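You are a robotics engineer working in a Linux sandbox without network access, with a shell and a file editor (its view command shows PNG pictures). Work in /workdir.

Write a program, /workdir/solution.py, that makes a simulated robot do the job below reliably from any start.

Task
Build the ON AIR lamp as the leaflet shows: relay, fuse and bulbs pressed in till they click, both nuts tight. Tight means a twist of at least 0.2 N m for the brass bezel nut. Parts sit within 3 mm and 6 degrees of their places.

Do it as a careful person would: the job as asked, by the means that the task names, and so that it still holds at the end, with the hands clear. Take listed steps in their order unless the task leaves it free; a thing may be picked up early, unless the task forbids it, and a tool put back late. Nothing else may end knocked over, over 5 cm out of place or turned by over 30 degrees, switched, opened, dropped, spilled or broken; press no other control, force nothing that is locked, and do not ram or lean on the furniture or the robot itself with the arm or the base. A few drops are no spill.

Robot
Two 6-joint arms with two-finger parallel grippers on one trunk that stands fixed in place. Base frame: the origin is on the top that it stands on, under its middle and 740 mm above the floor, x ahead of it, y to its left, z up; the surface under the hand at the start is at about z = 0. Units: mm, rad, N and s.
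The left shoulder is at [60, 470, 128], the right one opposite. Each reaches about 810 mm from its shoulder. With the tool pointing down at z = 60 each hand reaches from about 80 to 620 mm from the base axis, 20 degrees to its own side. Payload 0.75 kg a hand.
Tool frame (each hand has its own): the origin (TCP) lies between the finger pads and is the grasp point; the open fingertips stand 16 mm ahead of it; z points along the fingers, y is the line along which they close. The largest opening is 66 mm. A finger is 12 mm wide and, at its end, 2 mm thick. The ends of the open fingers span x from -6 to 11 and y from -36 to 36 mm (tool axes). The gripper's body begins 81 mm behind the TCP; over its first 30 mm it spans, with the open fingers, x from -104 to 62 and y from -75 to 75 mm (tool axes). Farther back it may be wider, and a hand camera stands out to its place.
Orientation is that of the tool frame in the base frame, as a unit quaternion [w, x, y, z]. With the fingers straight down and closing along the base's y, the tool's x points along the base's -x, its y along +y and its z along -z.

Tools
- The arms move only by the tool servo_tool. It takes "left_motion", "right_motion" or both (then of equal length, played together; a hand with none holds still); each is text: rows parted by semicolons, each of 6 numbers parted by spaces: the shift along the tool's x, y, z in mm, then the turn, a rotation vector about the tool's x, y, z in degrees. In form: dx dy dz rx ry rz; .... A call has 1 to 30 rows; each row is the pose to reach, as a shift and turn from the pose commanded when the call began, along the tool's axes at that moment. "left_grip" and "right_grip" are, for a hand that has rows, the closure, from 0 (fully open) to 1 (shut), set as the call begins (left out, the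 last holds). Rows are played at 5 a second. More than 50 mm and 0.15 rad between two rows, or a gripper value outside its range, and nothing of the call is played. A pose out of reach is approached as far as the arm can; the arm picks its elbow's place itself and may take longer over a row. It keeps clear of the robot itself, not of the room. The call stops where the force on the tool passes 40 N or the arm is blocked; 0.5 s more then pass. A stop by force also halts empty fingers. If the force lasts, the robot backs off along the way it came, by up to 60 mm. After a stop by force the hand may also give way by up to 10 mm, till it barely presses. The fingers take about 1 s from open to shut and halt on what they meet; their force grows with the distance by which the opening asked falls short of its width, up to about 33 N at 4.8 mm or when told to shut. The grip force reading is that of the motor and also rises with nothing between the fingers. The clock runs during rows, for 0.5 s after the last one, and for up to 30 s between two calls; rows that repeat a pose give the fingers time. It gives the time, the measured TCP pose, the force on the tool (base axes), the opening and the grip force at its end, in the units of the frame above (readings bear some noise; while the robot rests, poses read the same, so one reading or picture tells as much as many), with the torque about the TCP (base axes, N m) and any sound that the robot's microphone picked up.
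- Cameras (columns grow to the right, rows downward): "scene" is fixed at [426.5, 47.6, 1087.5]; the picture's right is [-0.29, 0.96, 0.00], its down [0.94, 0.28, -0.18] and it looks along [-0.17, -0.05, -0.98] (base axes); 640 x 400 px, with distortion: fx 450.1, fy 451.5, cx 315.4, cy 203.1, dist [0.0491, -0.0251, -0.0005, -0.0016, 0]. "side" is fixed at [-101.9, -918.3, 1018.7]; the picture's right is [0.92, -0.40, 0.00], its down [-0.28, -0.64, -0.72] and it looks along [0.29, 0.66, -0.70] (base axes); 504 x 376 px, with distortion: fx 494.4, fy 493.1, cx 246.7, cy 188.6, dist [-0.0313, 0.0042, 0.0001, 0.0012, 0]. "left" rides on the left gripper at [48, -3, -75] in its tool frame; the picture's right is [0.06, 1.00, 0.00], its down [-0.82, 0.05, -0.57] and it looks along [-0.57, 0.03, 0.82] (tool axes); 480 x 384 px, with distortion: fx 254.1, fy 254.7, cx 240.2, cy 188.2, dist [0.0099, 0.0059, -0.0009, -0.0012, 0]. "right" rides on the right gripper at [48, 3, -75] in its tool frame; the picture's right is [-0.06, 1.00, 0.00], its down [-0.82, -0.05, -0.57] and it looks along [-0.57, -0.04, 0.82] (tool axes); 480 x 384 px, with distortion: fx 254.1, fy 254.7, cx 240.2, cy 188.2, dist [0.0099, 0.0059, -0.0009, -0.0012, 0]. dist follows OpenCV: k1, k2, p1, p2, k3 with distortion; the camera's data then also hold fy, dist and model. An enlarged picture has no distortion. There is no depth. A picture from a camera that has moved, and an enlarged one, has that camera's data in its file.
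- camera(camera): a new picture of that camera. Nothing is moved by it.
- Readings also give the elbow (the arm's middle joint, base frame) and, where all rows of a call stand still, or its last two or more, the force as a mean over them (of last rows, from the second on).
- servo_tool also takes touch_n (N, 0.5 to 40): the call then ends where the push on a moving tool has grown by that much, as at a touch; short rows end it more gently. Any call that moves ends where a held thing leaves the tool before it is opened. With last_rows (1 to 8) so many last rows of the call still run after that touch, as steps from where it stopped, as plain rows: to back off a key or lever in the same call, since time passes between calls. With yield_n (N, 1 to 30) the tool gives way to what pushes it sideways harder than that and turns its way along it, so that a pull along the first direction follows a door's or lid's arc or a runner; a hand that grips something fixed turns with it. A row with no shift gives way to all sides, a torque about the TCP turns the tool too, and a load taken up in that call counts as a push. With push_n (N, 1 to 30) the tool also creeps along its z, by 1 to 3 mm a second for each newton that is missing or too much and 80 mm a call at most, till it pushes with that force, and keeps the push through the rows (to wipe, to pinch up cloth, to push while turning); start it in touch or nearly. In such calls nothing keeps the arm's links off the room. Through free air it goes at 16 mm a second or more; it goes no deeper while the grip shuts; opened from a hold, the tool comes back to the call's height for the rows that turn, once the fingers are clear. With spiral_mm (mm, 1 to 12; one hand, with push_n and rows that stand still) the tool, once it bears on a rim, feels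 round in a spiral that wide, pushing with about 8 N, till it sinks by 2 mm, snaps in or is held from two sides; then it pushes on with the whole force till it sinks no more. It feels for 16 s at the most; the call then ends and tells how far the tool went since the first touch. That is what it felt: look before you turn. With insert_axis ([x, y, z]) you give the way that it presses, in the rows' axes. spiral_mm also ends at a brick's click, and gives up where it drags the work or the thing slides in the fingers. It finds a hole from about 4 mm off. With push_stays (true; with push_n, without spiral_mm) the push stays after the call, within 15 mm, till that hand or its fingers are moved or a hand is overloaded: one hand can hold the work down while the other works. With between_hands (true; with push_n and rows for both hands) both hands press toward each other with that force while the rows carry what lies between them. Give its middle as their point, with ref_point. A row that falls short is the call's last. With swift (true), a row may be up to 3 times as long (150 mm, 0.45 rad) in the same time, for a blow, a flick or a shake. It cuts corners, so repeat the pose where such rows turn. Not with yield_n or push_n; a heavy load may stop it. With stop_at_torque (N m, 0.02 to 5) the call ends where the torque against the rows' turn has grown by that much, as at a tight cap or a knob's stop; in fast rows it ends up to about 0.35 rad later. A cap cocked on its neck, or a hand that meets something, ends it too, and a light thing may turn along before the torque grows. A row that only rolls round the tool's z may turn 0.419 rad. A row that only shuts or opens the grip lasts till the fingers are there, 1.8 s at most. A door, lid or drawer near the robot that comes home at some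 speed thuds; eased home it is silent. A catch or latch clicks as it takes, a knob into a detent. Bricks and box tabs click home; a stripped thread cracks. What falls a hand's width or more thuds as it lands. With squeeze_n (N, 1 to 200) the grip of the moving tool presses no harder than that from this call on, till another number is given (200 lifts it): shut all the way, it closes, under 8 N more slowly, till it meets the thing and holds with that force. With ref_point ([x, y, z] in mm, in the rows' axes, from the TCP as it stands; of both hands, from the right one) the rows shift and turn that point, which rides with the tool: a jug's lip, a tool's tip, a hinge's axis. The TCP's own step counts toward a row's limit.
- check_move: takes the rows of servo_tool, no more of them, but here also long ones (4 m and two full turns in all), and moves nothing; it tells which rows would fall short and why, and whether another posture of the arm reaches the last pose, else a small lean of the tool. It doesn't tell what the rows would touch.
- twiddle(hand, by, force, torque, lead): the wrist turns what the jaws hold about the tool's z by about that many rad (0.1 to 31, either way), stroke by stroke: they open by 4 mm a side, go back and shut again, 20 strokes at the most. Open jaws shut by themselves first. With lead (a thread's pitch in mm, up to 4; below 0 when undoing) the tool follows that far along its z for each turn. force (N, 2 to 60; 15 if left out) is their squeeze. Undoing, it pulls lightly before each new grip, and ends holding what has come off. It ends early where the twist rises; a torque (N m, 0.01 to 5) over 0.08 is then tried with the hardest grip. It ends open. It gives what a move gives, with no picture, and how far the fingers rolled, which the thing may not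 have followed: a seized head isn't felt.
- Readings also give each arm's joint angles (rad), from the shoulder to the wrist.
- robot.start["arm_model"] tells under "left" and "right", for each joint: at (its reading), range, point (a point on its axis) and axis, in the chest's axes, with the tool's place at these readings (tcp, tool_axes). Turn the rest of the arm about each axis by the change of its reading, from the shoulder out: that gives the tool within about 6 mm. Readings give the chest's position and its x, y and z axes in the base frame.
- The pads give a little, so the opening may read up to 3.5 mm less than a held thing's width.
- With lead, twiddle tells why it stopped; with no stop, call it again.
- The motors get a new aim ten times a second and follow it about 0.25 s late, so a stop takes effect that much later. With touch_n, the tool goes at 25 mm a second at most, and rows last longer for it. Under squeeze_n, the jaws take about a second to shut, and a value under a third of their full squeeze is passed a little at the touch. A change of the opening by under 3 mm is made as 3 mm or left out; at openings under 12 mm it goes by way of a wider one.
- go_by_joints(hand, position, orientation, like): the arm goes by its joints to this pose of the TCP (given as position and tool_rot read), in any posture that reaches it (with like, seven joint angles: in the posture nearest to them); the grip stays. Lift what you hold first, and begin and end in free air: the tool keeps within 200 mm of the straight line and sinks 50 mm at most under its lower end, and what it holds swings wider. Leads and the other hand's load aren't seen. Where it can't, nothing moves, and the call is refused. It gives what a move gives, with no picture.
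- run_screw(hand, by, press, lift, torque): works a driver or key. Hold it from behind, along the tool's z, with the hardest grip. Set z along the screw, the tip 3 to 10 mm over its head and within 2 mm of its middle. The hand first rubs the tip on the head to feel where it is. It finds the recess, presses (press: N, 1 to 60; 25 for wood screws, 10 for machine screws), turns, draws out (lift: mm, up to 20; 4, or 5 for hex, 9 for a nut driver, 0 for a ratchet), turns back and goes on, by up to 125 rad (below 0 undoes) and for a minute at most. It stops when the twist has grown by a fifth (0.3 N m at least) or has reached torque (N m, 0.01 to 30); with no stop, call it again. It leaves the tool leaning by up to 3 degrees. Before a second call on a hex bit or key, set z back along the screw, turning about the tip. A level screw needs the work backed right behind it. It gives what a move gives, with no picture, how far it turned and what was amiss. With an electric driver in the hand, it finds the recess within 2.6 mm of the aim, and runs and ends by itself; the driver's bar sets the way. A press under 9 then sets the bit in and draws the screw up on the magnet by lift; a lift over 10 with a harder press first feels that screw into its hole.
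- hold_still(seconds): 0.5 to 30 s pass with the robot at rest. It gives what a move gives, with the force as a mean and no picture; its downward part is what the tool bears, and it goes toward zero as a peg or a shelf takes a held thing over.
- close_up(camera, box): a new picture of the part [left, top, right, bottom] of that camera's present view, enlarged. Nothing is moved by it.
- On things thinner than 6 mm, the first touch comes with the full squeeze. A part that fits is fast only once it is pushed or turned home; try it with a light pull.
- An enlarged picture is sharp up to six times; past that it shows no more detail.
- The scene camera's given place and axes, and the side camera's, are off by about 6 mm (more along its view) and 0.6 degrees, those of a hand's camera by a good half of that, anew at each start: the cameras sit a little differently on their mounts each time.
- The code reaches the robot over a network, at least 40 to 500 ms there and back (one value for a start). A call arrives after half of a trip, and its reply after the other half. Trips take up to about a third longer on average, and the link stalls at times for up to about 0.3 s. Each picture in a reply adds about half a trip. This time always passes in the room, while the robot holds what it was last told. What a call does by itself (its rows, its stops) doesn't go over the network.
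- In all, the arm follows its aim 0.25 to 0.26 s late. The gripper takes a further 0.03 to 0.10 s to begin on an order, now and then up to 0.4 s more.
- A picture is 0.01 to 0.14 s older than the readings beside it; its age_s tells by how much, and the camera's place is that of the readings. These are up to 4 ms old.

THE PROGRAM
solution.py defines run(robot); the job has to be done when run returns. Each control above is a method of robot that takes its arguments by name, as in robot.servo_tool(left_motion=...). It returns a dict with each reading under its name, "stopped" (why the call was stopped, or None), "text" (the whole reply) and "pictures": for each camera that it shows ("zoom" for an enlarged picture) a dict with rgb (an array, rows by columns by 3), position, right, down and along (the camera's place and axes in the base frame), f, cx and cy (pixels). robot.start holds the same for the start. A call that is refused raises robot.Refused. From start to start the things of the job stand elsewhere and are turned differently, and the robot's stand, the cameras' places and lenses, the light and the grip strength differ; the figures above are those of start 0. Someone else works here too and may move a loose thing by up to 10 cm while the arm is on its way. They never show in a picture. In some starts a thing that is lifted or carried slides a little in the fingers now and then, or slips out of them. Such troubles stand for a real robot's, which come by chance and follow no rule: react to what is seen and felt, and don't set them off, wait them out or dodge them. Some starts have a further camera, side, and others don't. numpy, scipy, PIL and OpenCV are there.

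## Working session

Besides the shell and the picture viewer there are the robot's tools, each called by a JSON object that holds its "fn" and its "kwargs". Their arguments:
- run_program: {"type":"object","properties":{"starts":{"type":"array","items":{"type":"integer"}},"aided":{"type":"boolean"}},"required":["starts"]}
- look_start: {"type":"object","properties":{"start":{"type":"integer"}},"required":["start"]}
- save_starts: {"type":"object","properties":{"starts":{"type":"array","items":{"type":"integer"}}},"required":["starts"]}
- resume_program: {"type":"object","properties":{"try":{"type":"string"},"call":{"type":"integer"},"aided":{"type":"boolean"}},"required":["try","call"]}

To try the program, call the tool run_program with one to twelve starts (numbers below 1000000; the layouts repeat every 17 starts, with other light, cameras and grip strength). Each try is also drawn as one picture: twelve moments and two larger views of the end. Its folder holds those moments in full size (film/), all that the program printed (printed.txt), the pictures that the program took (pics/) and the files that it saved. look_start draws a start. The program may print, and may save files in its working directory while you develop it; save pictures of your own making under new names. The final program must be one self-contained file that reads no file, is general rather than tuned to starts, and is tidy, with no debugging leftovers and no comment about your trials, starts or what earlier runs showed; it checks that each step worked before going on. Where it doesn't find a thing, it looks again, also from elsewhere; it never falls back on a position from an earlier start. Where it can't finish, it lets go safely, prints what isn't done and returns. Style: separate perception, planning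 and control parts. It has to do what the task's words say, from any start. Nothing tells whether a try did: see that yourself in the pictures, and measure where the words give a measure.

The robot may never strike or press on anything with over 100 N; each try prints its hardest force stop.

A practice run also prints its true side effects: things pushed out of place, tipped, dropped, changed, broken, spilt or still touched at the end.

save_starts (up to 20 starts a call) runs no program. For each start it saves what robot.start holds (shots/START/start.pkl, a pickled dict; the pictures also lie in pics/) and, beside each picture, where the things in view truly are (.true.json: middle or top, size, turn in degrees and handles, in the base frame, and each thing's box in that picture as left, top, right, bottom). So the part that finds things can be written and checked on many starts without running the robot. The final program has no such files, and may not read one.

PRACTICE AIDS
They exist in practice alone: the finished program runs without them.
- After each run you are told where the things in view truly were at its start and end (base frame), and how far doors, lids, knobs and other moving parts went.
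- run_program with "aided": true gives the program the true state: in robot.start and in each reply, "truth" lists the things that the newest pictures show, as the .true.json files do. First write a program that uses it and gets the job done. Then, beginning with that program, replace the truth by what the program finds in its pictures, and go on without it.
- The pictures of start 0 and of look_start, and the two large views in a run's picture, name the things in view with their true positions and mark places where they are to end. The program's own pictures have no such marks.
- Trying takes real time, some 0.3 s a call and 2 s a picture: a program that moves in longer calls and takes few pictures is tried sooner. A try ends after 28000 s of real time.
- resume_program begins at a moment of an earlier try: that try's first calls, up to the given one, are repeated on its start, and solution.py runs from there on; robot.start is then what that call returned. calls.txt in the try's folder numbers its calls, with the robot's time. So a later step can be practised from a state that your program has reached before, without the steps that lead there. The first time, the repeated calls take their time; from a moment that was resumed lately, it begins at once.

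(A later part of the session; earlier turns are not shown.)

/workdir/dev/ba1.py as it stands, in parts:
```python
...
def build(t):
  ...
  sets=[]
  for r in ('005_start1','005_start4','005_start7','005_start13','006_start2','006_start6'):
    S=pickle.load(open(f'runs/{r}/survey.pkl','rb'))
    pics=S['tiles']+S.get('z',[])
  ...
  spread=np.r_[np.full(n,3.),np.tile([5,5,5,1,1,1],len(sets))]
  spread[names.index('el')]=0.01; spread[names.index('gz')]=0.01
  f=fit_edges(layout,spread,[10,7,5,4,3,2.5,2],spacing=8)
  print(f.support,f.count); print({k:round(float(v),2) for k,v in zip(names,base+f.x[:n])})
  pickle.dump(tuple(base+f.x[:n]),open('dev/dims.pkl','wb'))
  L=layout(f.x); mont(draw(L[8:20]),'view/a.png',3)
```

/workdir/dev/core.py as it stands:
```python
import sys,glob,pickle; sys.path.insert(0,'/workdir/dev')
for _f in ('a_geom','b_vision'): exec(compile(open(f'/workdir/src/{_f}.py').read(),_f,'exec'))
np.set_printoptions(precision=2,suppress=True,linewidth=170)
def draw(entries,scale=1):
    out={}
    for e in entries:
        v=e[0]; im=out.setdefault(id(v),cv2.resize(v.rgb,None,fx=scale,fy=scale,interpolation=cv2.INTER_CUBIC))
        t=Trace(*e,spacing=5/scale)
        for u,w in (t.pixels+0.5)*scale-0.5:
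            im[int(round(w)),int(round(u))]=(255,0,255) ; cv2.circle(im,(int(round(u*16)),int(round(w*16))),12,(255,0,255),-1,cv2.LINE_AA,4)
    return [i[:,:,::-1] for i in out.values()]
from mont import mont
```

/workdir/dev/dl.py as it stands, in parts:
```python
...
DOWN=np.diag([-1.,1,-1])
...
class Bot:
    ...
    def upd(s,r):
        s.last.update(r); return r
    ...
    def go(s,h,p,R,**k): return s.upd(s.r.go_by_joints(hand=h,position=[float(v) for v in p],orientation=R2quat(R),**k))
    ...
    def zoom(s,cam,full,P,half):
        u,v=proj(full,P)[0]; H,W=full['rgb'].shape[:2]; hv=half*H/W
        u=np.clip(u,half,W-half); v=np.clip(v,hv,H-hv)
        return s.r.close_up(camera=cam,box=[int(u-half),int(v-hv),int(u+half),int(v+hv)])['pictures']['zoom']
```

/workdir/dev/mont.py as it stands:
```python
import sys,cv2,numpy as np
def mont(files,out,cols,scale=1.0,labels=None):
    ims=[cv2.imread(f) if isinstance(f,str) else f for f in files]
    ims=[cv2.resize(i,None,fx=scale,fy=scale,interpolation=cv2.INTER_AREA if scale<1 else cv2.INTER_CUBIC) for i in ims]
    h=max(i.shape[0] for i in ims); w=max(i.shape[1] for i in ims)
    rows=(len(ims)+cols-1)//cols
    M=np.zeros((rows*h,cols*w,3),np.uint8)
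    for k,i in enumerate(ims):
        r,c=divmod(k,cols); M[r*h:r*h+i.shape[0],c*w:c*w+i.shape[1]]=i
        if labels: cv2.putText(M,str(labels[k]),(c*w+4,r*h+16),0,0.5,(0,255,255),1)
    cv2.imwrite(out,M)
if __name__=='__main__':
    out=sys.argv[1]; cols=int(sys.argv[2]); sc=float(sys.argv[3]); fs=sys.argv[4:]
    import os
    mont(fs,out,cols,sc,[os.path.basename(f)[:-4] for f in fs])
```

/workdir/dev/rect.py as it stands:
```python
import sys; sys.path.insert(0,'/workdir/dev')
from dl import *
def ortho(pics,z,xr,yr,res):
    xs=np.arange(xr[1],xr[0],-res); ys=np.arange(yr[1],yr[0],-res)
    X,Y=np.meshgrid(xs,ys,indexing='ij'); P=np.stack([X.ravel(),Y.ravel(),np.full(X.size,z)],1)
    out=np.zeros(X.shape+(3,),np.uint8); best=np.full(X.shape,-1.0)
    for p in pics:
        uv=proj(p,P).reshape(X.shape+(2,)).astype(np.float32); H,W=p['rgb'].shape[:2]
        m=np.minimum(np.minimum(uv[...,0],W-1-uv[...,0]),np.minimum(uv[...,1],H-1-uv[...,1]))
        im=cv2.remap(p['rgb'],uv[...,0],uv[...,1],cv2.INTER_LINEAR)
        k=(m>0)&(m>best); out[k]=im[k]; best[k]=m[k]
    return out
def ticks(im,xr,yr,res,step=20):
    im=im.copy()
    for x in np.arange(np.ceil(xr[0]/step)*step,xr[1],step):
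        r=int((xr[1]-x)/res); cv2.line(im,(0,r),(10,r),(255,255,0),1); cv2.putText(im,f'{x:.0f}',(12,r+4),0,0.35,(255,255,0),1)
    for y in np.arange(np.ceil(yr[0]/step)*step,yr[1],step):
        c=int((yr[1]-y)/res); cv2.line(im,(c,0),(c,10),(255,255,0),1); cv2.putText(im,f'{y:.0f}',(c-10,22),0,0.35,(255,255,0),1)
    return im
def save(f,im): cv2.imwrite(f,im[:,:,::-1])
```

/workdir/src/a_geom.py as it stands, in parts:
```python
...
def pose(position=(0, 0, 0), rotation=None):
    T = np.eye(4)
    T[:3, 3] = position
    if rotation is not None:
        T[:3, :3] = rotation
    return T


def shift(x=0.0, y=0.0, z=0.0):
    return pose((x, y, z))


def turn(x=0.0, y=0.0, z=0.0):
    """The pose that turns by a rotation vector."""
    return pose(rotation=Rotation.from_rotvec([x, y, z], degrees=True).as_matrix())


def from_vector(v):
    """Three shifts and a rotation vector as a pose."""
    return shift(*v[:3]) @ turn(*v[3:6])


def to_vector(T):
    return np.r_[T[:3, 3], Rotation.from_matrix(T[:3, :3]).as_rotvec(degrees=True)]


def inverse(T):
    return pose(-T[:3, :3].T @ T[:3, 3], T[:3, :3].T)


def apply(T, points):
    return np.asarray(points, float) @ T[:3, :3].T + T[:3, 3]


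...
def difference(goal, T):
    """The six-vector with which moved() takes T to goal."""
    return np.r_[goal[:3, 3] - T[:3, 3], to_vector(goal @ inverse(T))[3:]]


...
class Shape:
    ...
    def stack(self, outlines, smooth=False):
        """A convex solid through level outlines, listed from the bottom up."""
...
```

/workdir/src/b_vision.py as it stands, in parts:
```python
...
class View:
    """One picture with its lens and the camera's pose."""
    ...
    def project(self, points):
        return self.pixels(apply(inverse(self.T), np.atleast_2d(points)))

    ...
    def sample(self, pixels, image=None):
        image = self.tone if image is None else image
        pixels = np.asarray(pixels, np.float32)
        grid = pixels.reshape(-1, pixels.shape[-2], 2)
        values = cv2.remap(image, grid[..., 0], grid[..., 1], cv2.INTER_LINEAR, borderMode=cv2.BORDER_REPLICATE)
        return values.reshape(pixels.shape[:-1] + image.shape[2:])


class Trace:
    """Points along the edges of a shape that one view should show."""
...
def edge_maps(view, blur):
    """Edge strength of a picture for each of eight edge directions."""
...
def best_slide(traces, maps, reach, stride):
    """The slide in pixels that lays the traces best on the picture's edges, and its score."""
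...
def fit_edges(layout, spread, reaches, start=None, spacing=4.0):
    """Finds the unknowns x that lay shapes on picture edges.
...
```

View /workdir/view/a.png

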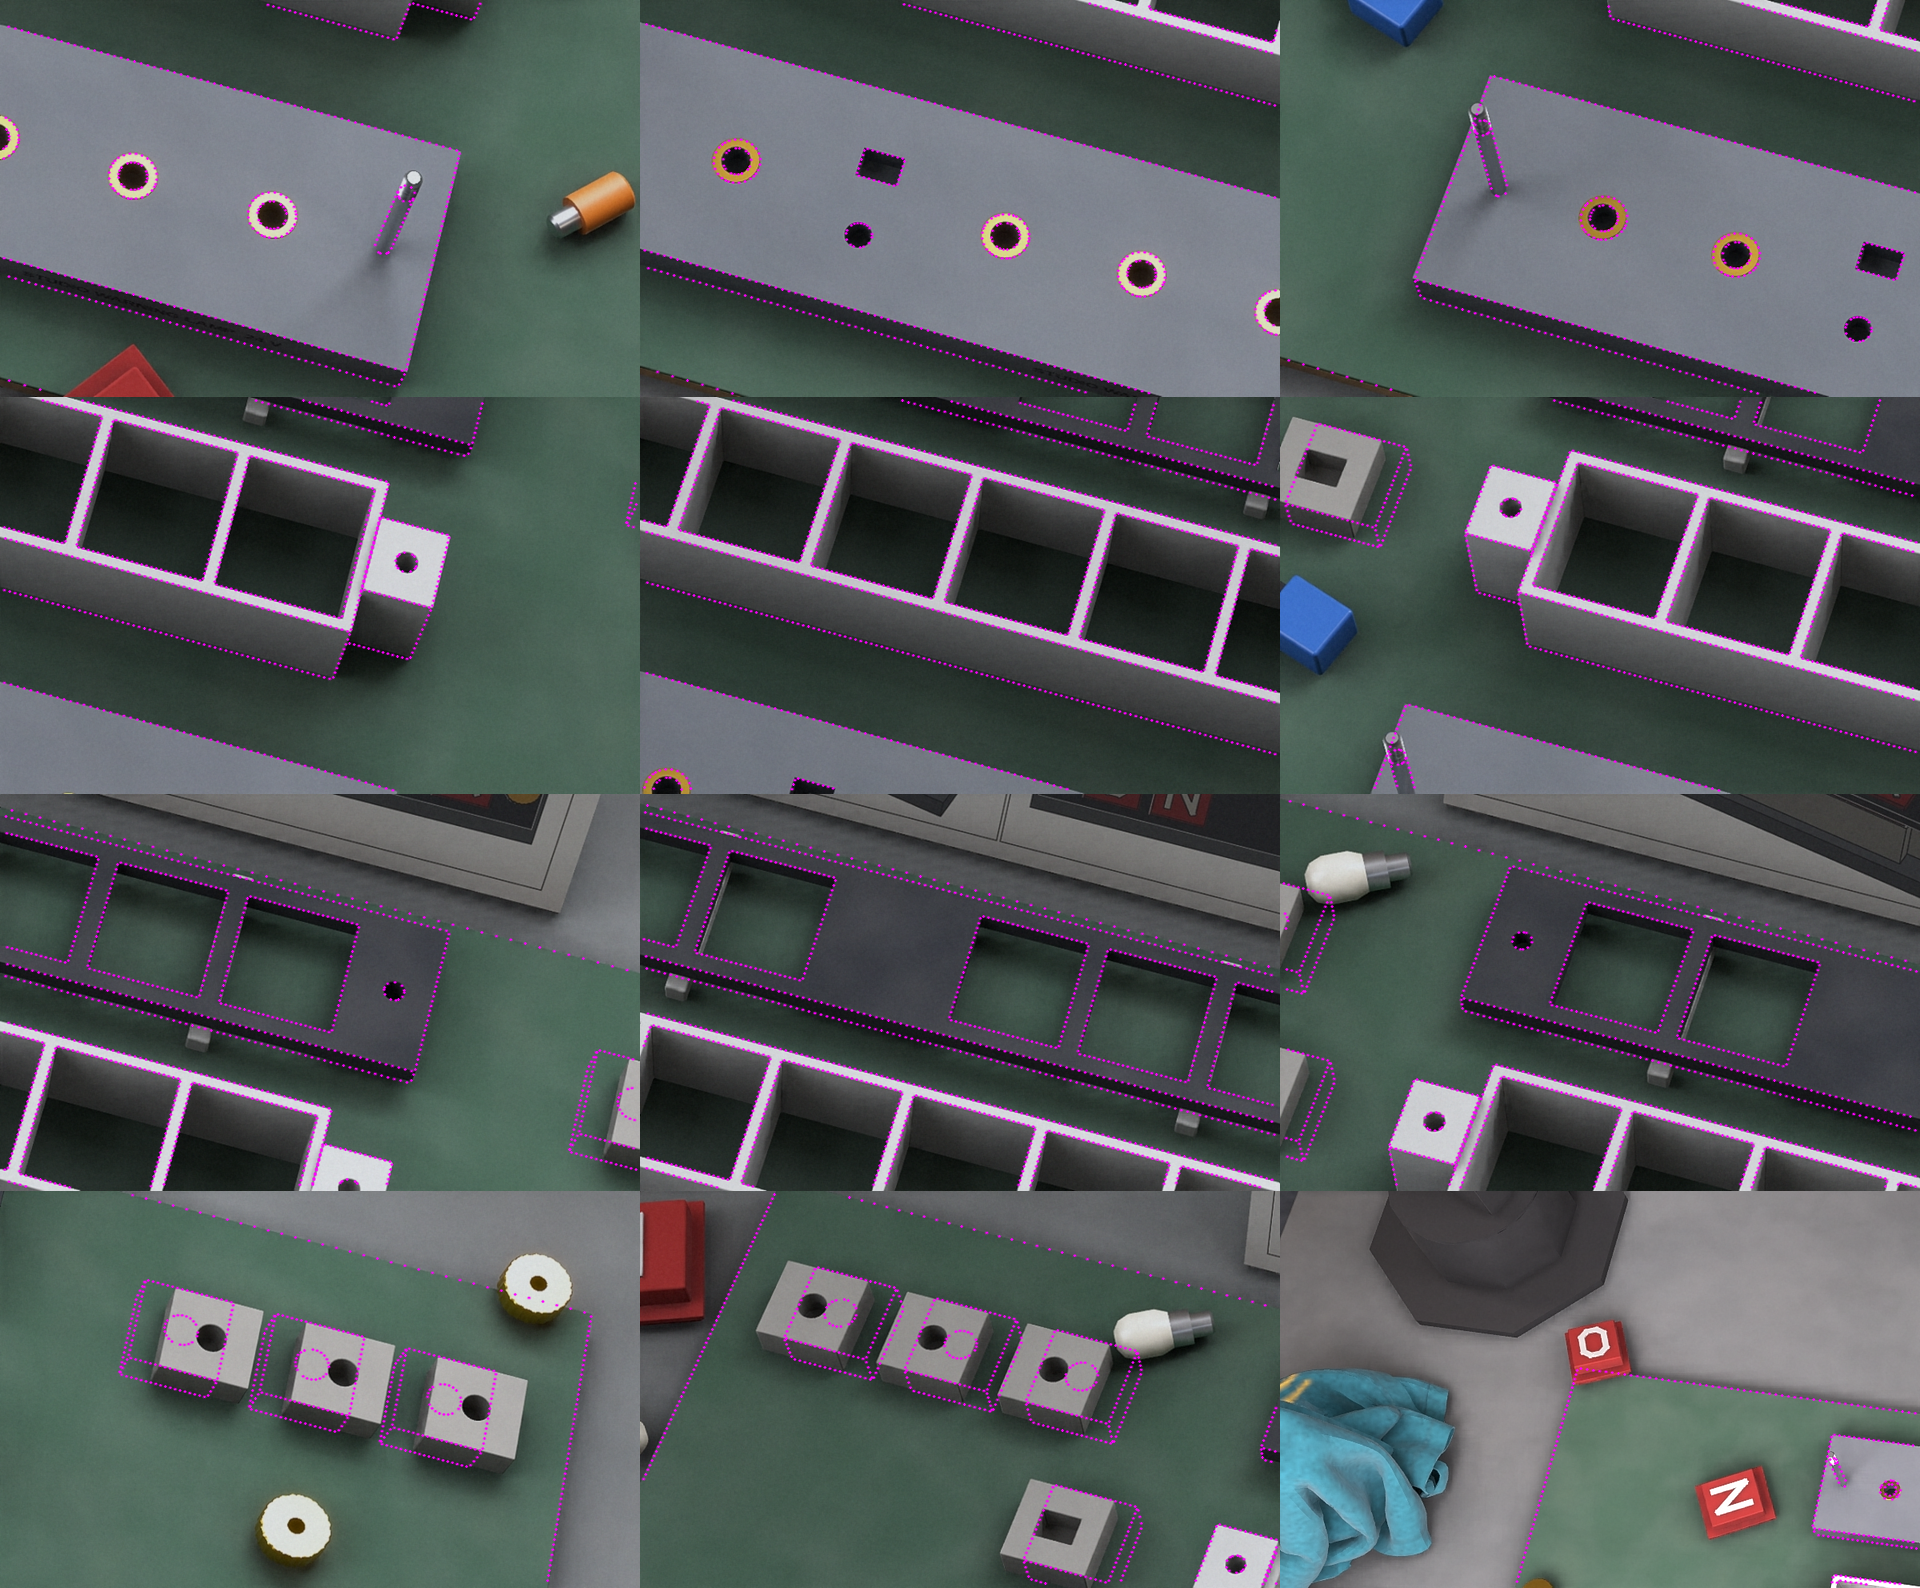

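```bash
cd /workdir; python3 - <<'E'
import re
s=open('dev/ba1.py').read()
s=re.sub(r"D0=dict\(.*?\)\n","D0=dict(bx=260,bhl=175,bhw=40,bz=28,pitch=48,ring=8,sock=4.9,fx=-14,fr=4.4,rx=12,rhx=5.2,rhy=7.2,sy=158,sr=3,sz=81,mx0=185,mx1=505,my=400,hx=445,hy=260,hp=50,hw=17,hz=26,hr=5.7,rlx=380,rly=235,gl=146,gw=29,gz=53,gcy=22,gcx=25,ew=18,ez=49,el=170,er=3.6,zl=172,zw=29,zz=26,wx=22.4,wy=20.4,zr=3.6)\n",s,flags=re.S,count=1)
s=s.replace("mont(draw(L[8:20]),'view/a.png',3)","")
open('dev/ba1.py','w').write(s)
E
python3 dev/ba1.py | tail -2
cat > dev/hand1.py <<'E'
from ba1 import *
sh=build(pickle.load(open('dev/dims.pkl','rb')))
res={}
for r in ('006_start1','006_start2','006_start6'):
    S=pickle.load(open(f'runs/{r}/survey.pkl','rb')); W=shift(0,S['y0'],0); out=[]; ims=[]
    for k,h in enumerate(S['hand']):
        v=View(h['pic']); G=v.given; tcp=pose(*h['pose'])
        maps=edge_maps(v,2.5); best=None
        for roll in (-4,-2,0,2,4):
            T=G@turn(0,0,roll); tr=Trace(v,sh,inverse(T)@W,spacing=6)
            if len(tr)<50: continue
            sl,sc=best_slide([tr],maps,36,2)
            if best is None or sc>best[0]: best=(sc,T@turn(*np.degrees(np.array([sl[1],-sl[0]])/254),0))
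        if best is None: continue
        T=best[1]
        lay=lambda x:[(v,sh,inverse(T@from_vector(x))@W,())]
        f=fit_edges(lay,[12,12,12,4,4,4],[14,10,8,6,4,3,2,2])
        Tc=T@from_vector(f.x); true=Tc@inverse(G)@tcp
        d=difference(true,tcp); dl=to_vector(inverse(tcp)@true)
        out.append(dict(h,Tc=Tc,sup=f.support,n=f.count,cov=f.covariance,true=true))
        if r=='006_start1' and k%2==0: print(h['hand'][0],np.array(h['q'])[[0,1,3,4,5,6]],'%.2f'%f.support,d,'cmd',difference(tcp,pose(*h['cmd'])))
        if k%6==0: ims+=draw(lay(f.x))
    res[r]=out
    if r=='006_start1': mont(ims[:8],'view/a.png',4)
pickle.dump(res,open('dev/hand1.pkl','wb'))
E
python3 dev/hand1.py
```

```text
0.954859870067069 47563
{'bx': 260.24, 'bhl': 175.21, 'bhw': 39.97, 'bz': 28.2, 'pitch': 48.04, 'ring': 8.09, 'sock': 4.87, 'fx': -13.96, 'fr': 4.49, 'rx': 11.99, 'rhx': 5.2, 'rhy': 7.18, 'sy': 158.2, 'sr': 2.73, 'sz': 81.4, 'mx0': 185.42, 'mx1': 504.93, 'my': 400.95, 'hx': 445.0, 'hy': 260.53, 'hp': 50.1, 'hw': 16.92, 'hz': 25.3, 'hr': 5.58, 'rlx': 380.02, 'rly': 235.52, 'gl': 146.13, 'gw': 28.83, 'gz': 52.99, 'gcy': 21.99, 'gcx': 24.95, 'ew': 13.88, 'ez': 55.91, 'el': 170.0, 'er': 3.62, 'zl': 171.98, 'zw': 28.91, 'zz': 27.23, 'wx': 22.36, 'wy': 20.45, 'zr': 3.65}
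l [ 0.57 -0.18  2.08  0.    1.25  0.88] 0.70 [ 5.72  1.45  0.89  0.05 -0.26 -0.78] cmd [-0.26  1.14 -1.75  0.29  0.39  0.02]
l [ 1.   -0.25  2.08  0.    1.33 -0.2 ] 0.84 [ 4.16 -5.6   2.43 -0.18  0.1  -1.04] cmd [ 0.29 -0.93 -5.19  0.74  0.47 -0.07]
l [ 1.15  0.3   1.4   0.    1.49 -1.37] 0.71 [-1.34 -4.64 -0.39 -0.46  0.91 -1.06] cmd [ -1.29   1.09 -16.62   2.19   1.07   0.04]
l [ 0.72 -0.39  2.2   0.    1.34 -1.01] 0.69 [ 1.25 -6.32  0.63 -0.33 -0.01 -0.98] cmd [ 0.27 -0.27 -3.86  0.3   0.71  0.18]
l [0.93 0.21 1.63 0.   1.32 0.49] 0.74 [ 6.36 -2.44  1.33 -0.12  0.   -1.  ] cmd [-2.02  3.93 -5.64  0.98  0.72  0.26]
l [ 0.99  0.67  0.76 -0.    1.74  0.64] 0.82 [ 6.81 -2.81  1.5  -0.01  0.14 -0.99] cmd [-0.21  1.13 -7.68  1.02  0.52 -0.13]
l [ 0.55  0.05  1.69 -0.    1.43 -0.31] 0.76 [ 5.1  -4.32  0.87 -0.17 -0.19 -0.98] cmd [ 0.05 -0.75 -9.59  1.03  1.42 -0.25]
l [ 1.13  0.38  1.3   0.    1.5  -1.81] 0.87 [-6.17 -3.54  0.17 -0.06 -0.53 -1.09] cmd [ -1.08   0.57 -18.06   1.98   0.9    0.13]
l [ 1.05 -0.2   1.96  0.    1.4   1.06] 0.74 [ 7.05  0.02  3.47 -0.15  0.3  -1.05] cmd [-1.6   2.09 -5.65  0.8   0.35 -0.3 ]
l [ 1.05  0.27  1.41 -0.    1.47 -1.04] 0.72 [-1.79 -7.17  0.47 -0.05 -0.2  -1.09] cmd [-0.33  2.64 -5.88  0.85  0.36  0.19]
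l [ 0.76 -0.44  2.33  0.17  0.68 -0.29] 0.85 [ 4.5  -4.27  4.96  0.13 -0.69 -0.65] cmd [-0.78  0.05 -5.83  0.9   0.99 -0.04]
l [ 0.64 -0.41  2.27  0.03  1.26 -0.75] 0.82 [ 3.22 -6.9   2.19 -0.1  -0.17 -0.99] cmd [-0.56  0.65 -3.59  0.82  0.77 -0.02]
l [ 0.98 -0.32  2.28 -0.36  0.69  0.63] 0.70 [ 5.01 -2.55  4.79  0.33 -0.46 -0.92] cmd [ 0.22  1.06 -7.06  1.1   0.59  0.16]
r [ 1.28  0.27  1.54 -0.18  1.24  0.99] 0.64 [-4.    2.77  1.54  1.28  2.86 -2.28] cmd [ -1.55  -0.17 -14.03  -2.03   0.89   0.16]
r [ 0.67 -0.02  1.8   0.21  1.1  -0.65] 0.73 [-3.95  3.37  1.82  2.52  1.84 -2.09] cmd [-2.45 -3.45 -6.56 -0.97  0.97  0.32]
r [ 0.92  0.39  1.24 -0.01  1.43  0.07] 0.75 [-4.64  2.65  1.07  2.01  2.13 -1.74] cmd [-2.22 -1.45 -7.13 -0.67  0.5   0.23]
r [ 1.   -0.27  2.18 -0.08  1.11  0.52] 0.52 [-5.62  3.8   1.86  1.98  2.62 -2.49] cmd [-0.19 -0.94 -5.37 -0.9   0.73 -0.02]
r [ 0.84  0.24  1.57 -0.    1.37 -1.44] 0.64 [-4.94  0.15  1.01  1.89  1.94 -2.25] cmd [ -0.82  -0.37 -12.64  -1.42   1.29   0.04]
r [ 1.19  0.21  1.59 -0.34  1.38  1.65] 0.73 [-2.36  2.01 -0.23  1.56  2.72 -2.27] cmd [-1.1  -2.38 -6.63 -0.72  0.75  0.03]
r [ 1.15 -0.61  2.61 -0.73  0.8   1.28] 0.58 [-2.78 -0.58 -2.42  2.06  2.74 -2.23] cmd [ 0.04 -1.85 -3.61 -0.96  0.56 -0.3 ]
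r [ 0.84 -0.26  2.21 -0.06  0.95  0.22] 0.51 [-4.96  4.4   0.34  2.23  1.89 -2.73] cmd [-0.64 -1.12 -3.09 -0.6   0.48 -0.09]
r [ 0.47 -0.28  2.18  0.53  1.12 -1.4 ] 0.78 [-2.28  4.57  4.12  2.51  1.42 -2.31] cmd [-0.25 -0.72 -6.21 -0.73  0.87  0.27]
r [ 0.78 -0.43  2.23  0.    1.36 -1.84] 0.54 [-7.16  1.2   8.31 -1.93  1.87 -4.08] cmd [-1.14  0.   -3.   -0.63  0.76 -0.24]
r [ 0.74 -0.43  2.31  0.    1.18 -0.08] 0.58 [-5.04  3.76  2.45  2.46  2.32 -2.15] cmd [-0.61 -0.79 -4.06 -0.88  0.64  0.01]
r [ 1.35  0.07  1.88 -0.59  0.77  1.04] 0.78 [-0.63  0.63 -0.3   1.16  2.92 -2.48] cmd [  0.03  -1.07 -13.22  -1.78   0.85  -0.59]
r [ 1.43  0.41  1.33 -0.41  1.45  1.69] 0.68 [-1.89  1.13 -0.9   1.12  2.75 -2.06] cmd [-0.32 -3.26 -6.82 -0.98  0.54  0.18]
```

View /workdir/view/a.png

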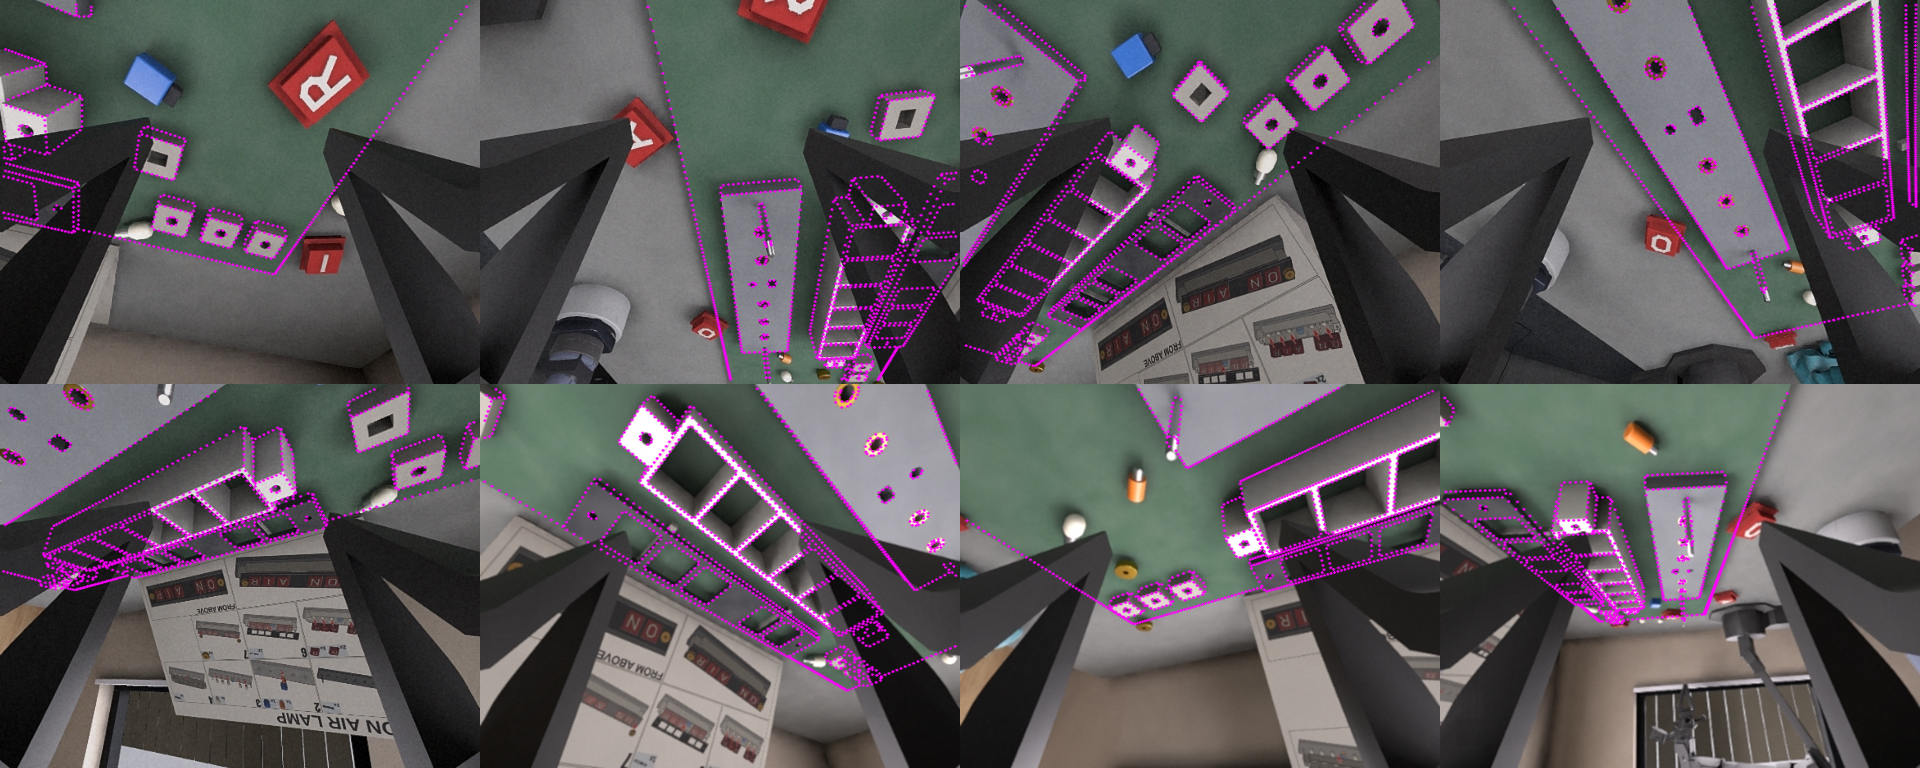

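```bash
cd /workdir; cat > solution.py <<'E'
import sys; sys.path.insert(0,'/workdir/dev')
from dl import *
np.set_printoptions(precision=2,suppress=True,linewidth=170)
def run(robot):
    b=Bot(robot); out={'grip':[],'shape':[]}
    b.go('right',[260,-560,220],DOWN)
    h='left'
    b.go(h,[330,300,130],DOWN)
    for g in (0,0.3,0.6,0.75,1.0,0):
        r=b.upd(robot.servo_tool(left_motion='0 0 0 0 0 0',left_grip=g))
        full=robot.camera(camera=h)['pictures'][h]
        z=robot.close_up(camera=h,box=[130,70,350,246])['pictures']['zoom']
        print('grip',g,r['left_grip_width'],r['left_grasp_force'],r['time_s'])
        out['grip'].append((r['left_grip_width'],b.pose(h),full,z))
    sc=robot.camera(camera='scene')['pictures']['scene']
    for name,xa in (('xup',[0,0,1]),('yup',[1,0,0]),('xdown',[0,0,-1])):
        z=np.array([0,-1.,0]); x=np.array(xa,float); R=np.stack([x,np.cross(z,x),z],1)
        try: b.go(h,[300,0,220],R)
        except robot.Refused as e: print(name,e); continue
        p,R=b.pose(h)
        out['shape'].append((name,(p,R),b.zoom('scene',sc,p-R[:,2]*90,95),b.zoom('scene',sc,p-R[:,2]*40,50)))
    b.go(h,[260,120,100],DOWN)
    f=open('fine.txt','w')
    def step(d,hold=0,pre=''):
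        p0,R0=b.pose(h); d=R0.T@np.array(d,float)
        r=b.upd(robot.servo_tool(left_motion=pre+';'.join(['%.2f %.2f %.2f 0 0 0'%tuple(d)]*(1+hold))))
        p,R=b.pose(h); print(R0@d,'->',p-p0,p,np.degrees(Rot.from_matrix(R@DOWN.T).as_rotvec()),r['left_wrist_force'],r['time_s'],file=f)
    step([0,0,0]); step([0,0,0],5)
    for ax in np.eye(3):
        for k in range(5): step(ax*1)
        for k in range(7): step(-ax*1)
        step(ax*10); step([0,0,0],5); step(-ax*10); step([0,0,0],5)
    pickle.dump(out,open('grip.pkl','wb'))
E
sed -i "s/names.index('gz')\]=0.01/names.index('ez')]=0.01/; s/gz=53/gz=50/; s/ez=49/ez=53/; s/ew=18/ew=14/; s/bz=28/bz=26/; s/sz=81/sz=79/" dev/ba1.py;  python3 dev/ba1.py | tail -2
```

```text
0.9807474042624742 47578
{'bx': 259.91, 'bhl': 175.1, 'bhw': 40.07, 'bz': 26.02, 'pitch': 48.01, 'ring': 8.1, 'sock': 4.95, 'fx': -13.99, 'fr': 4.54, 'rx': 12.01, 'rhx': 5.2, 'rhy': 7.19, 'sy': 158.05, 'sr': 2.76, 'sz': 79.03, 'mx0': 185.28, 'mx1': 504.75, 'my': 399.86, 'hx': 445.01, 'hy': 260.09, 'hp': 50.03, 'hw': 16.94, 'hz': 23.61, 'hr': 5.59, 'rlx': 379.98, 'rly': 235.09, 'gl': 146.0, 'gw': 28.93, 'gz': 49.77, 'gcy': 22.0, 'gcx': 25.03, 'ew': 13.92, 'ez': 53.0, 'el': 170.0, 'er': 3.64, 'zl': 171.7, 'zw': 28.96, 'zz': 25.65, 'wx': 22.37, 'wy': 20.42, 'zr': 3.71}
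```

{"fn": "run_program", "kwargs": {"starts": [14]}}

```text
start 14: the program ran to its end; ended at 72 s after 81 calls; force stops 0; side effects: none; picture: runs/007_start14/film.png
truly, at the start (base frame, mm): white reflector grid middle [370.0, 35.0, 32.0], turned -90.0 degrees; red letter lens middle [284.0, -181.0, 21.0], turned 82.0 degrees; red letter lens middle [162.0, -147.0, 16.0], turned -154.0 degrees; red letter lens middle [146.0, 247.0, 11.0], turned 110.0 degrees; red letter lens middle [314.0, 453.0, 17.0], turned 117.0 degrees; red letter lens middle [206.0, 386.0, 21.0], turned 110.0 degrees; black lamp bezel middle [463.0, 35.0, 22.0], turned -90.0 degrees; blue tally relay middle [347.0, 344.0, 19.0], turned 48.0 degrees; orange fuse carrier middle [487.0, -168.0, 17.0], turned -151.0 degrees; push-in bulb middle [326.0, 280.0, 19.0], turned 111.0 degrees; push-in bulb middle [501.0, 347.0, 19.0], turned -19.0 degrees; push-in bulb middle [492.0, 425.0, 19.0], turned 72.0 degrees; push-in bulb middle [290.0, -399.0, 9.0], turned 56.0 degrees; push-in bulb middle [389.0, -188.0, 19.0], turned -131.0 degrees; brass bezel nut middle [515.0, -280.0, 9.0], turned 178.0 degrees; brass bezel nut middle [349.0, -336.0, 17.0], turned 90.0 degrees
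truly, at the end (base frame, mm): white reflector grid middle [370.0, 35.0, 32.0], turned -90.0 degrees; red letter lens middle [284.0, -181.0, 21.0], turned 82.0 degrees; red letter lens middle [162.0, -147.0, 16.0], turned -154.0 degrees; red letter lens middle [146.0, 247.0, 11.0], turned 110.0 degrees; red letter lens middle [314.0, 453.0, 17.0], turned 117.0 degrees; red letter lens middle [206.0, 386.0, 21.0], turned 110.0 degrees; black lamp bezel middle [463.0, 35.0, 22.0], turned -90.0 degrees; blue tally relay middle [347.0, 344.0, 19.0], turned 48.0 degrees; orange fuse carrier middle [487.0, -168.0, 17.0], turned -151.0 degrees; push-in bulb middle [326.0, 280.0, 19.0], turned 111.0 degrees; push-in bulb middle [501.0, 347.0, 19.0], turned -19.0 degrees; push-in bulb middle [492.0, 425.0, 19.0], turned 72.0 degrees; push-in bulb middle [290.0, -399.0, 9.0], turned 56.0 degrees; push-in bulb middle [389.0, -188.0, 19.0], turned -131.0 degrees; brass bezel nut middle [515.0, -280.0, 9.0], turned 178.0 degrees; brass bezel nut middle [349.0, -336.0, 17.0], turned 90.0 degrees
grip 0 66.0 0.0 4.9
grip 0.3 45.9 0.1 6.3
grip 0.6 26.1 0.1 7.7
grip 0.75 17.2 0.1 9.0
grip 1.0 0.0 21.1 10.2
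grip 0 66.0 0.0 12.0
```

```bash
cd /workdir; d=$(ls -d runs/*|tail -1); cat $d/fine.txt; cat > dev/t1.py <<E
from core import *
from rect import ticks
S=pickle.load(open('$d/grip.pkl','rb'))
ims=[]
for name,(p,R),z1,z2 in S['shape']:
    v=View(z1); T=pose(p,R)
    zs=np.arange(-230,40,0.45); a=np.arange(130,-130,-0.45)
    A,Z=np.meshgrid(a,zs,indexing='ij')
    P=np.stack([A,0*A,Z],-1) if name=='yup' else np.stack([0*A,A,Z],-1)
    im=v.sample(v.project(apply(T,P.reshape(-1,3))).reshape(A.shape+(2,)),v.rgb)
    im=(np.sqrt(im/255.)*255).astype(np.uint8)
    for k in range(-220,40,20):
        c=int((k+230)/0.45); cv2.line(im,(c,0),(c,len(a)),(255,255,0),1) if k==0 else cv2.line(im,(c,0),(c,8),(255,255,0),1); cv2.putText(im,str(k),(c-10,20),0,0.35,(255,255,0))
    for k in range(-120,130,20):
        c=int((130-k)/0.45); cv2.line(im,(0,c),(len(zs) if k==0 else 8,c),(255,255,0),1); cv2.putText(im,str(k),(10,c+4),0,0.35,(255,255,0))
    ims.append(im[:,:,::-1])
mont(ims,'view/a.png',3)
mont([(np.sqrt(g[k]['rgb'][:,:,::-1]/255.)*255).astype(np.uint8) for k in (2,3) for g in [S['grip'][i] for i in (0,2,4)]],'view/b.png',3)
E
python3 dev/t1.py
```

```text
[0. 0. 0.] -> [ 0.2 -0.2  0.9] [258.5 124.7  87.9] [ 1.72  0.92 -0.11] [-1.0, 0.7, -3.3] 26.6
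[0. 0. 0.] -> [-0.2 -0.5  0.5] [258.3 124.2  88.4] [ 1.72  0.8  -0.11] [-0.5, -0.2, -3.2] 28.4
[ 1. -0. -0.] -> [ 0.  -0.1  0.2] [258.3 124.1  88.6] [ 1.6   0.8  -0.11] [-0.2, 1.4, -1.8] 29.2
[ 1.  0. -0.] -> [ 0.  -0.1  0.2] [258.3 124.   88.8] [ 1.6   0.8  -0.11] [-1.8, 1.9, -1.7] 30.0
[ 1.  0. -0.] -> [ 1.4 -0.8  1.4] [259.7 123.2  90.2] [ 1.38  0.69 -0.11] [-2.0, 3.3, -2.8] 30.8
[ 1. -0.  0.] -> [0.8 0.  0.1] [260.5 123.2  90.3] [ 1.38  0.69 -0.11] [-1.4, 3.0, -3.3] 31.6
[ 1. -0.  0.] -> [1.9 0.  0.7] [262.4 123.2  91. ] [ 1.15  0.57 -0.11] [-2.5, 5.4, -2.1] 32.4
[-1.  0. -0.] -> [0.1 0.  0.1] [262.5 123.2  91.1] [ 1.15  0.57 -0.11] [-2.0, 2.6, -2.1] 33.1
[-1.  0. -0.] -> [ 0.  -0.1  0.2] [262.5 123.1  91.3] [ 1.15  0.57 -0.11] [-1.0, 2.6, -1.4] 33.9
[-1.  0. -0.] -> [-0.7 -0.3  0.3] [261.8 122.8  91.6] [ 1.15  0.57 -0.23] [0.9, -2.3, 0.9] 34.8
[-1. -0.  0.] -> [-0.7 -0.6 -0.1] [261.1 122.2  91.5] [ 1.15  0.46 -0.23] [1.2, -1.9, 0.4] 35.6
[-1.  0. -0.] -> [-0.4 -0.2  0. ] [260.7 122.   91.5] [ 1.15  0.46 -0.23] [3.6, -3.8, 0.6] 36.3
[-1.  0. -0.] -> [-0.6  0.   0. ] [260.1 122.   91.5] [ 1.15  0.46 -0.23] [3.7, -5.2, 0.5] 37.1
[-1.  0. -0.] -> [-2.3 -0.2 -0.9] [257.8 121.8  90.6] [ 1.26  0.57 -0.23] [3.4, -6.4, -0.1] 37.9
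[10. -0. -0.] -> [7.5 1.5 2.5] [265.3 123.3  93.1] [1.03 0.34 0.  ] [-3.5, 5.6, -0.4] 38.7
[0. 0. 0.] -> [ 0.2 -0.4  0.4] [265.5 122.9  93.5] [ 0.92  0.34 -0.11] [-2.7, 3.8, -0.8] 40.5
[-10.  -0.   0.] -> [-7.  -1.2 -2.4] [258.5 121.7  91.1] [ 1.26  0.57 -0.23] [3.2, -6.0, 0.5] 41.3
[0. 0. 0.] -> [-0.6  1.  -1.1] [257.9 122.7  90. ] [ 1.49  0.69 -0.23] [3.4, -5.9, 0.6] 43.1
[ 0.  1. -0.] -> [-0.1  0.1  0. ] [257.8 122.8  90. ] [ 1.49  0.69 -0.23] [3.4, -5.2, -0.2] 43.9
[ 0.  1. -0.] -> [-0.3  1.  -0.5] [257.5 123.8  89.5] [ 1.6   0.69 -0.23] [3.7, -8.2, -0.7] 44.7
[-0.  1.  0.] -> [-0.1  0.1  0. ] [257.4 123.9  89.5] [ 1.6   0.69 -0.23] [3.7, -7.5, 0.5] 45.5
[-0.  1.  0.] -> [-0.7  1.3 -0.3] [256.7 125.2  89.2] [ 1.72  0.8  -0.23] [5.3, -7.4, -0.7] 46.2
[-0.  1.  0.] -> [0.  0.1 0. ] [256.7 125.3  89.2] [ 1.72  0.8  -0.23] [4.9, -8.3, -0.3] 47.0
[ 0. -1. -0.] -> [0.  0.1 0.1] [256.7 125.4  89.3] [ 1.72  0.8  -0.23] [3.9, -7.5, -0.5] 47.8
[ 0. -1. -0.] -> [0.  0.1 0. ] [256.7 125.5  89.3] [ 1.72  0.8  -0.23] [3.2, -4.8, -0.4] 48.6
[ 0. -1. -0.] -> [ 0.  -0.1  0.1] [256.7 125.4  89.4] [ 1.72  0.8  -0.23] [1.0, -2.3, -1.8] 49.4
[ 0. -1. -0.] -> [-0.1 -0.1  0.2] [256.6 125.3  89.6] [ 1.72  0.8  -0.11] [0.2, 0.9, -2.8] 50.2
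[ 0. -1.  0.] -> [-0.4 -0.2  0.1] [256.2 125.1  89.7] [ 1.6   0.69 -0.23] [-0.8, 2.8, -1.9] 51.0
[ 0. -1. -0.] -> [-0.1 -0.4  0.2] [256.1 124.7  89.9] [ 1.6   0.69 -0.11] [-1.0, 3.5, -3.0] 51.7
[ 0. -1. -0.] -> [-0.1 -2.   1.5] [256.  122.7  91.4] [ 1.26  0.57 -0.23] [-1.9, 4.8, -2.8] 52.5
[-0. 10. -0.] -> [ 0.5  6.1 -2.8] [256.5 128.8  88.6] [ 1.72  0.8  -0.11] [4.7, -7.9, -0.7] 53.3
[0. 0. 0.] -> [-0.2  0.3  0. ] [256.3 129.1  88.6] [ 1.72  0.8  -0.11] [4.1, -8.0, -0.3] 55.1
[  0. -10.   0.] -> [ 0.5 -6.7  5.8] [256.8 122.4  94.4] [ 0.92  0.34 -0.23] [-3.4, 6.7, -1.1] 55.9
[0. 0. 0.] -> [ 0.2 -0.4  0.3] [257.  122.   94.7] [ 0.92  0.34 -0.23] [-3.5, 6.5, -1.4] 57.7
[0. 0. 1.] -> [0.  0.  0.1] [257.  122.   94.8] [ 0.92  0.34 -0.23] [-2.2, 5.1, -0.7] 58.5
[0. 0. 1.] -> [-0.2  0.2  0.4] [256.8 122.2  95.2] [ 1.03  0.46 -0.23] [-2.5, 6.6, -1.6] 59.3
[-0. -0.  1.] -> [-0.2  0.1  0.5] [256.6 122.3  95.7] [ 1.03  0.34 -0.23] [-3.0, 5.2, -1.8] 60.1
[-0.  0.  1.] -> [ 0.  -0.3  0.5] [256.6 122.   96.2] [ 1.03  0.34 -0.23] [-3.1, 5.6, -0.5] 60.8
[-0.  0.  1.] -> [-0.3  0.5  0.3] [256.3 122.5  96.5] [ 1.15  0.46 -0.23] [-2.9, 4.5, -2.3] 61.6
[-0. -0. -1.] -> [ 0.  -0.2  0.2] [256.3 122.3  96.7] [ 1.15  0.46 -0.23] [-2.2, 4.8, -2.0] 62.4
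[-0. -0. -1.] -> [ 0.1 -0.3 -0.1] [256.4 122.   96.6] [ 1.15  0.46 -0.23] [-2.2, 4.2, -0.4] 63.2
[-0. -0. -1.] -> [-0.1 -0.2  0.1] [256.3 121.8  96.7] [ 1.15  0.46 -0.23] [-2.2, 4.0, -0.1] 64.0
[-0. -0. -1.] -> [ 0.5 -1.   0.3] [256.8 120.8  97. ] [ 0.92  0.34 -0.23] [-0.1, 0.5, 2.0] 64.8
[-0. -0. -1.] -> [ 0.2 -0.5 -0.1] [257.  120.3  96.9] [ 0.8   0.23 -0.23] [0.3, 1.0, 1.1] 65.6
[ 0. -0. -1.] -> [ 0.3 -0.6 -0.9] [257.3 119.7  96. ] [ 0.69  0.23 -0.23] [-0.1, 2.5, 2.2] 66.3
[-0. -0. -1.] -> [ 0.   0.  -0.1] [257.3 119.7  95.9] [ 0.69  0.23 -0.23] [-1.0, 0.2, 2.1] 67.1
[ 0.  0. 10.] -> [-1.3  2.5  1.3] [256.  122.2  97.2] [ 1.49  0.57 -0.23] [-2.1, 3.7, -3.1] 67.9
[0. 0. 0.] -> [ 0.1 -0.2  0.5] [256.1 122.   97.7] [ 1.49  0.57 -0.23] [-1.2, 2.4, -1.5] 69.7
[  0.  -0. -10.] -> [ 2.2 -3.6 -1.2] [258.3 118.4  96.5] [ 0.46  0.11 -0.23] [1.3, -1.3, 4.4] 70.5
[0. 0. 0.] -> [-0.2  0.2 -0.6] [258.1 118.6  95.9] [ 0.57  0.11 -0.23] [0.3, -0.4, 2.3] 72.3
```

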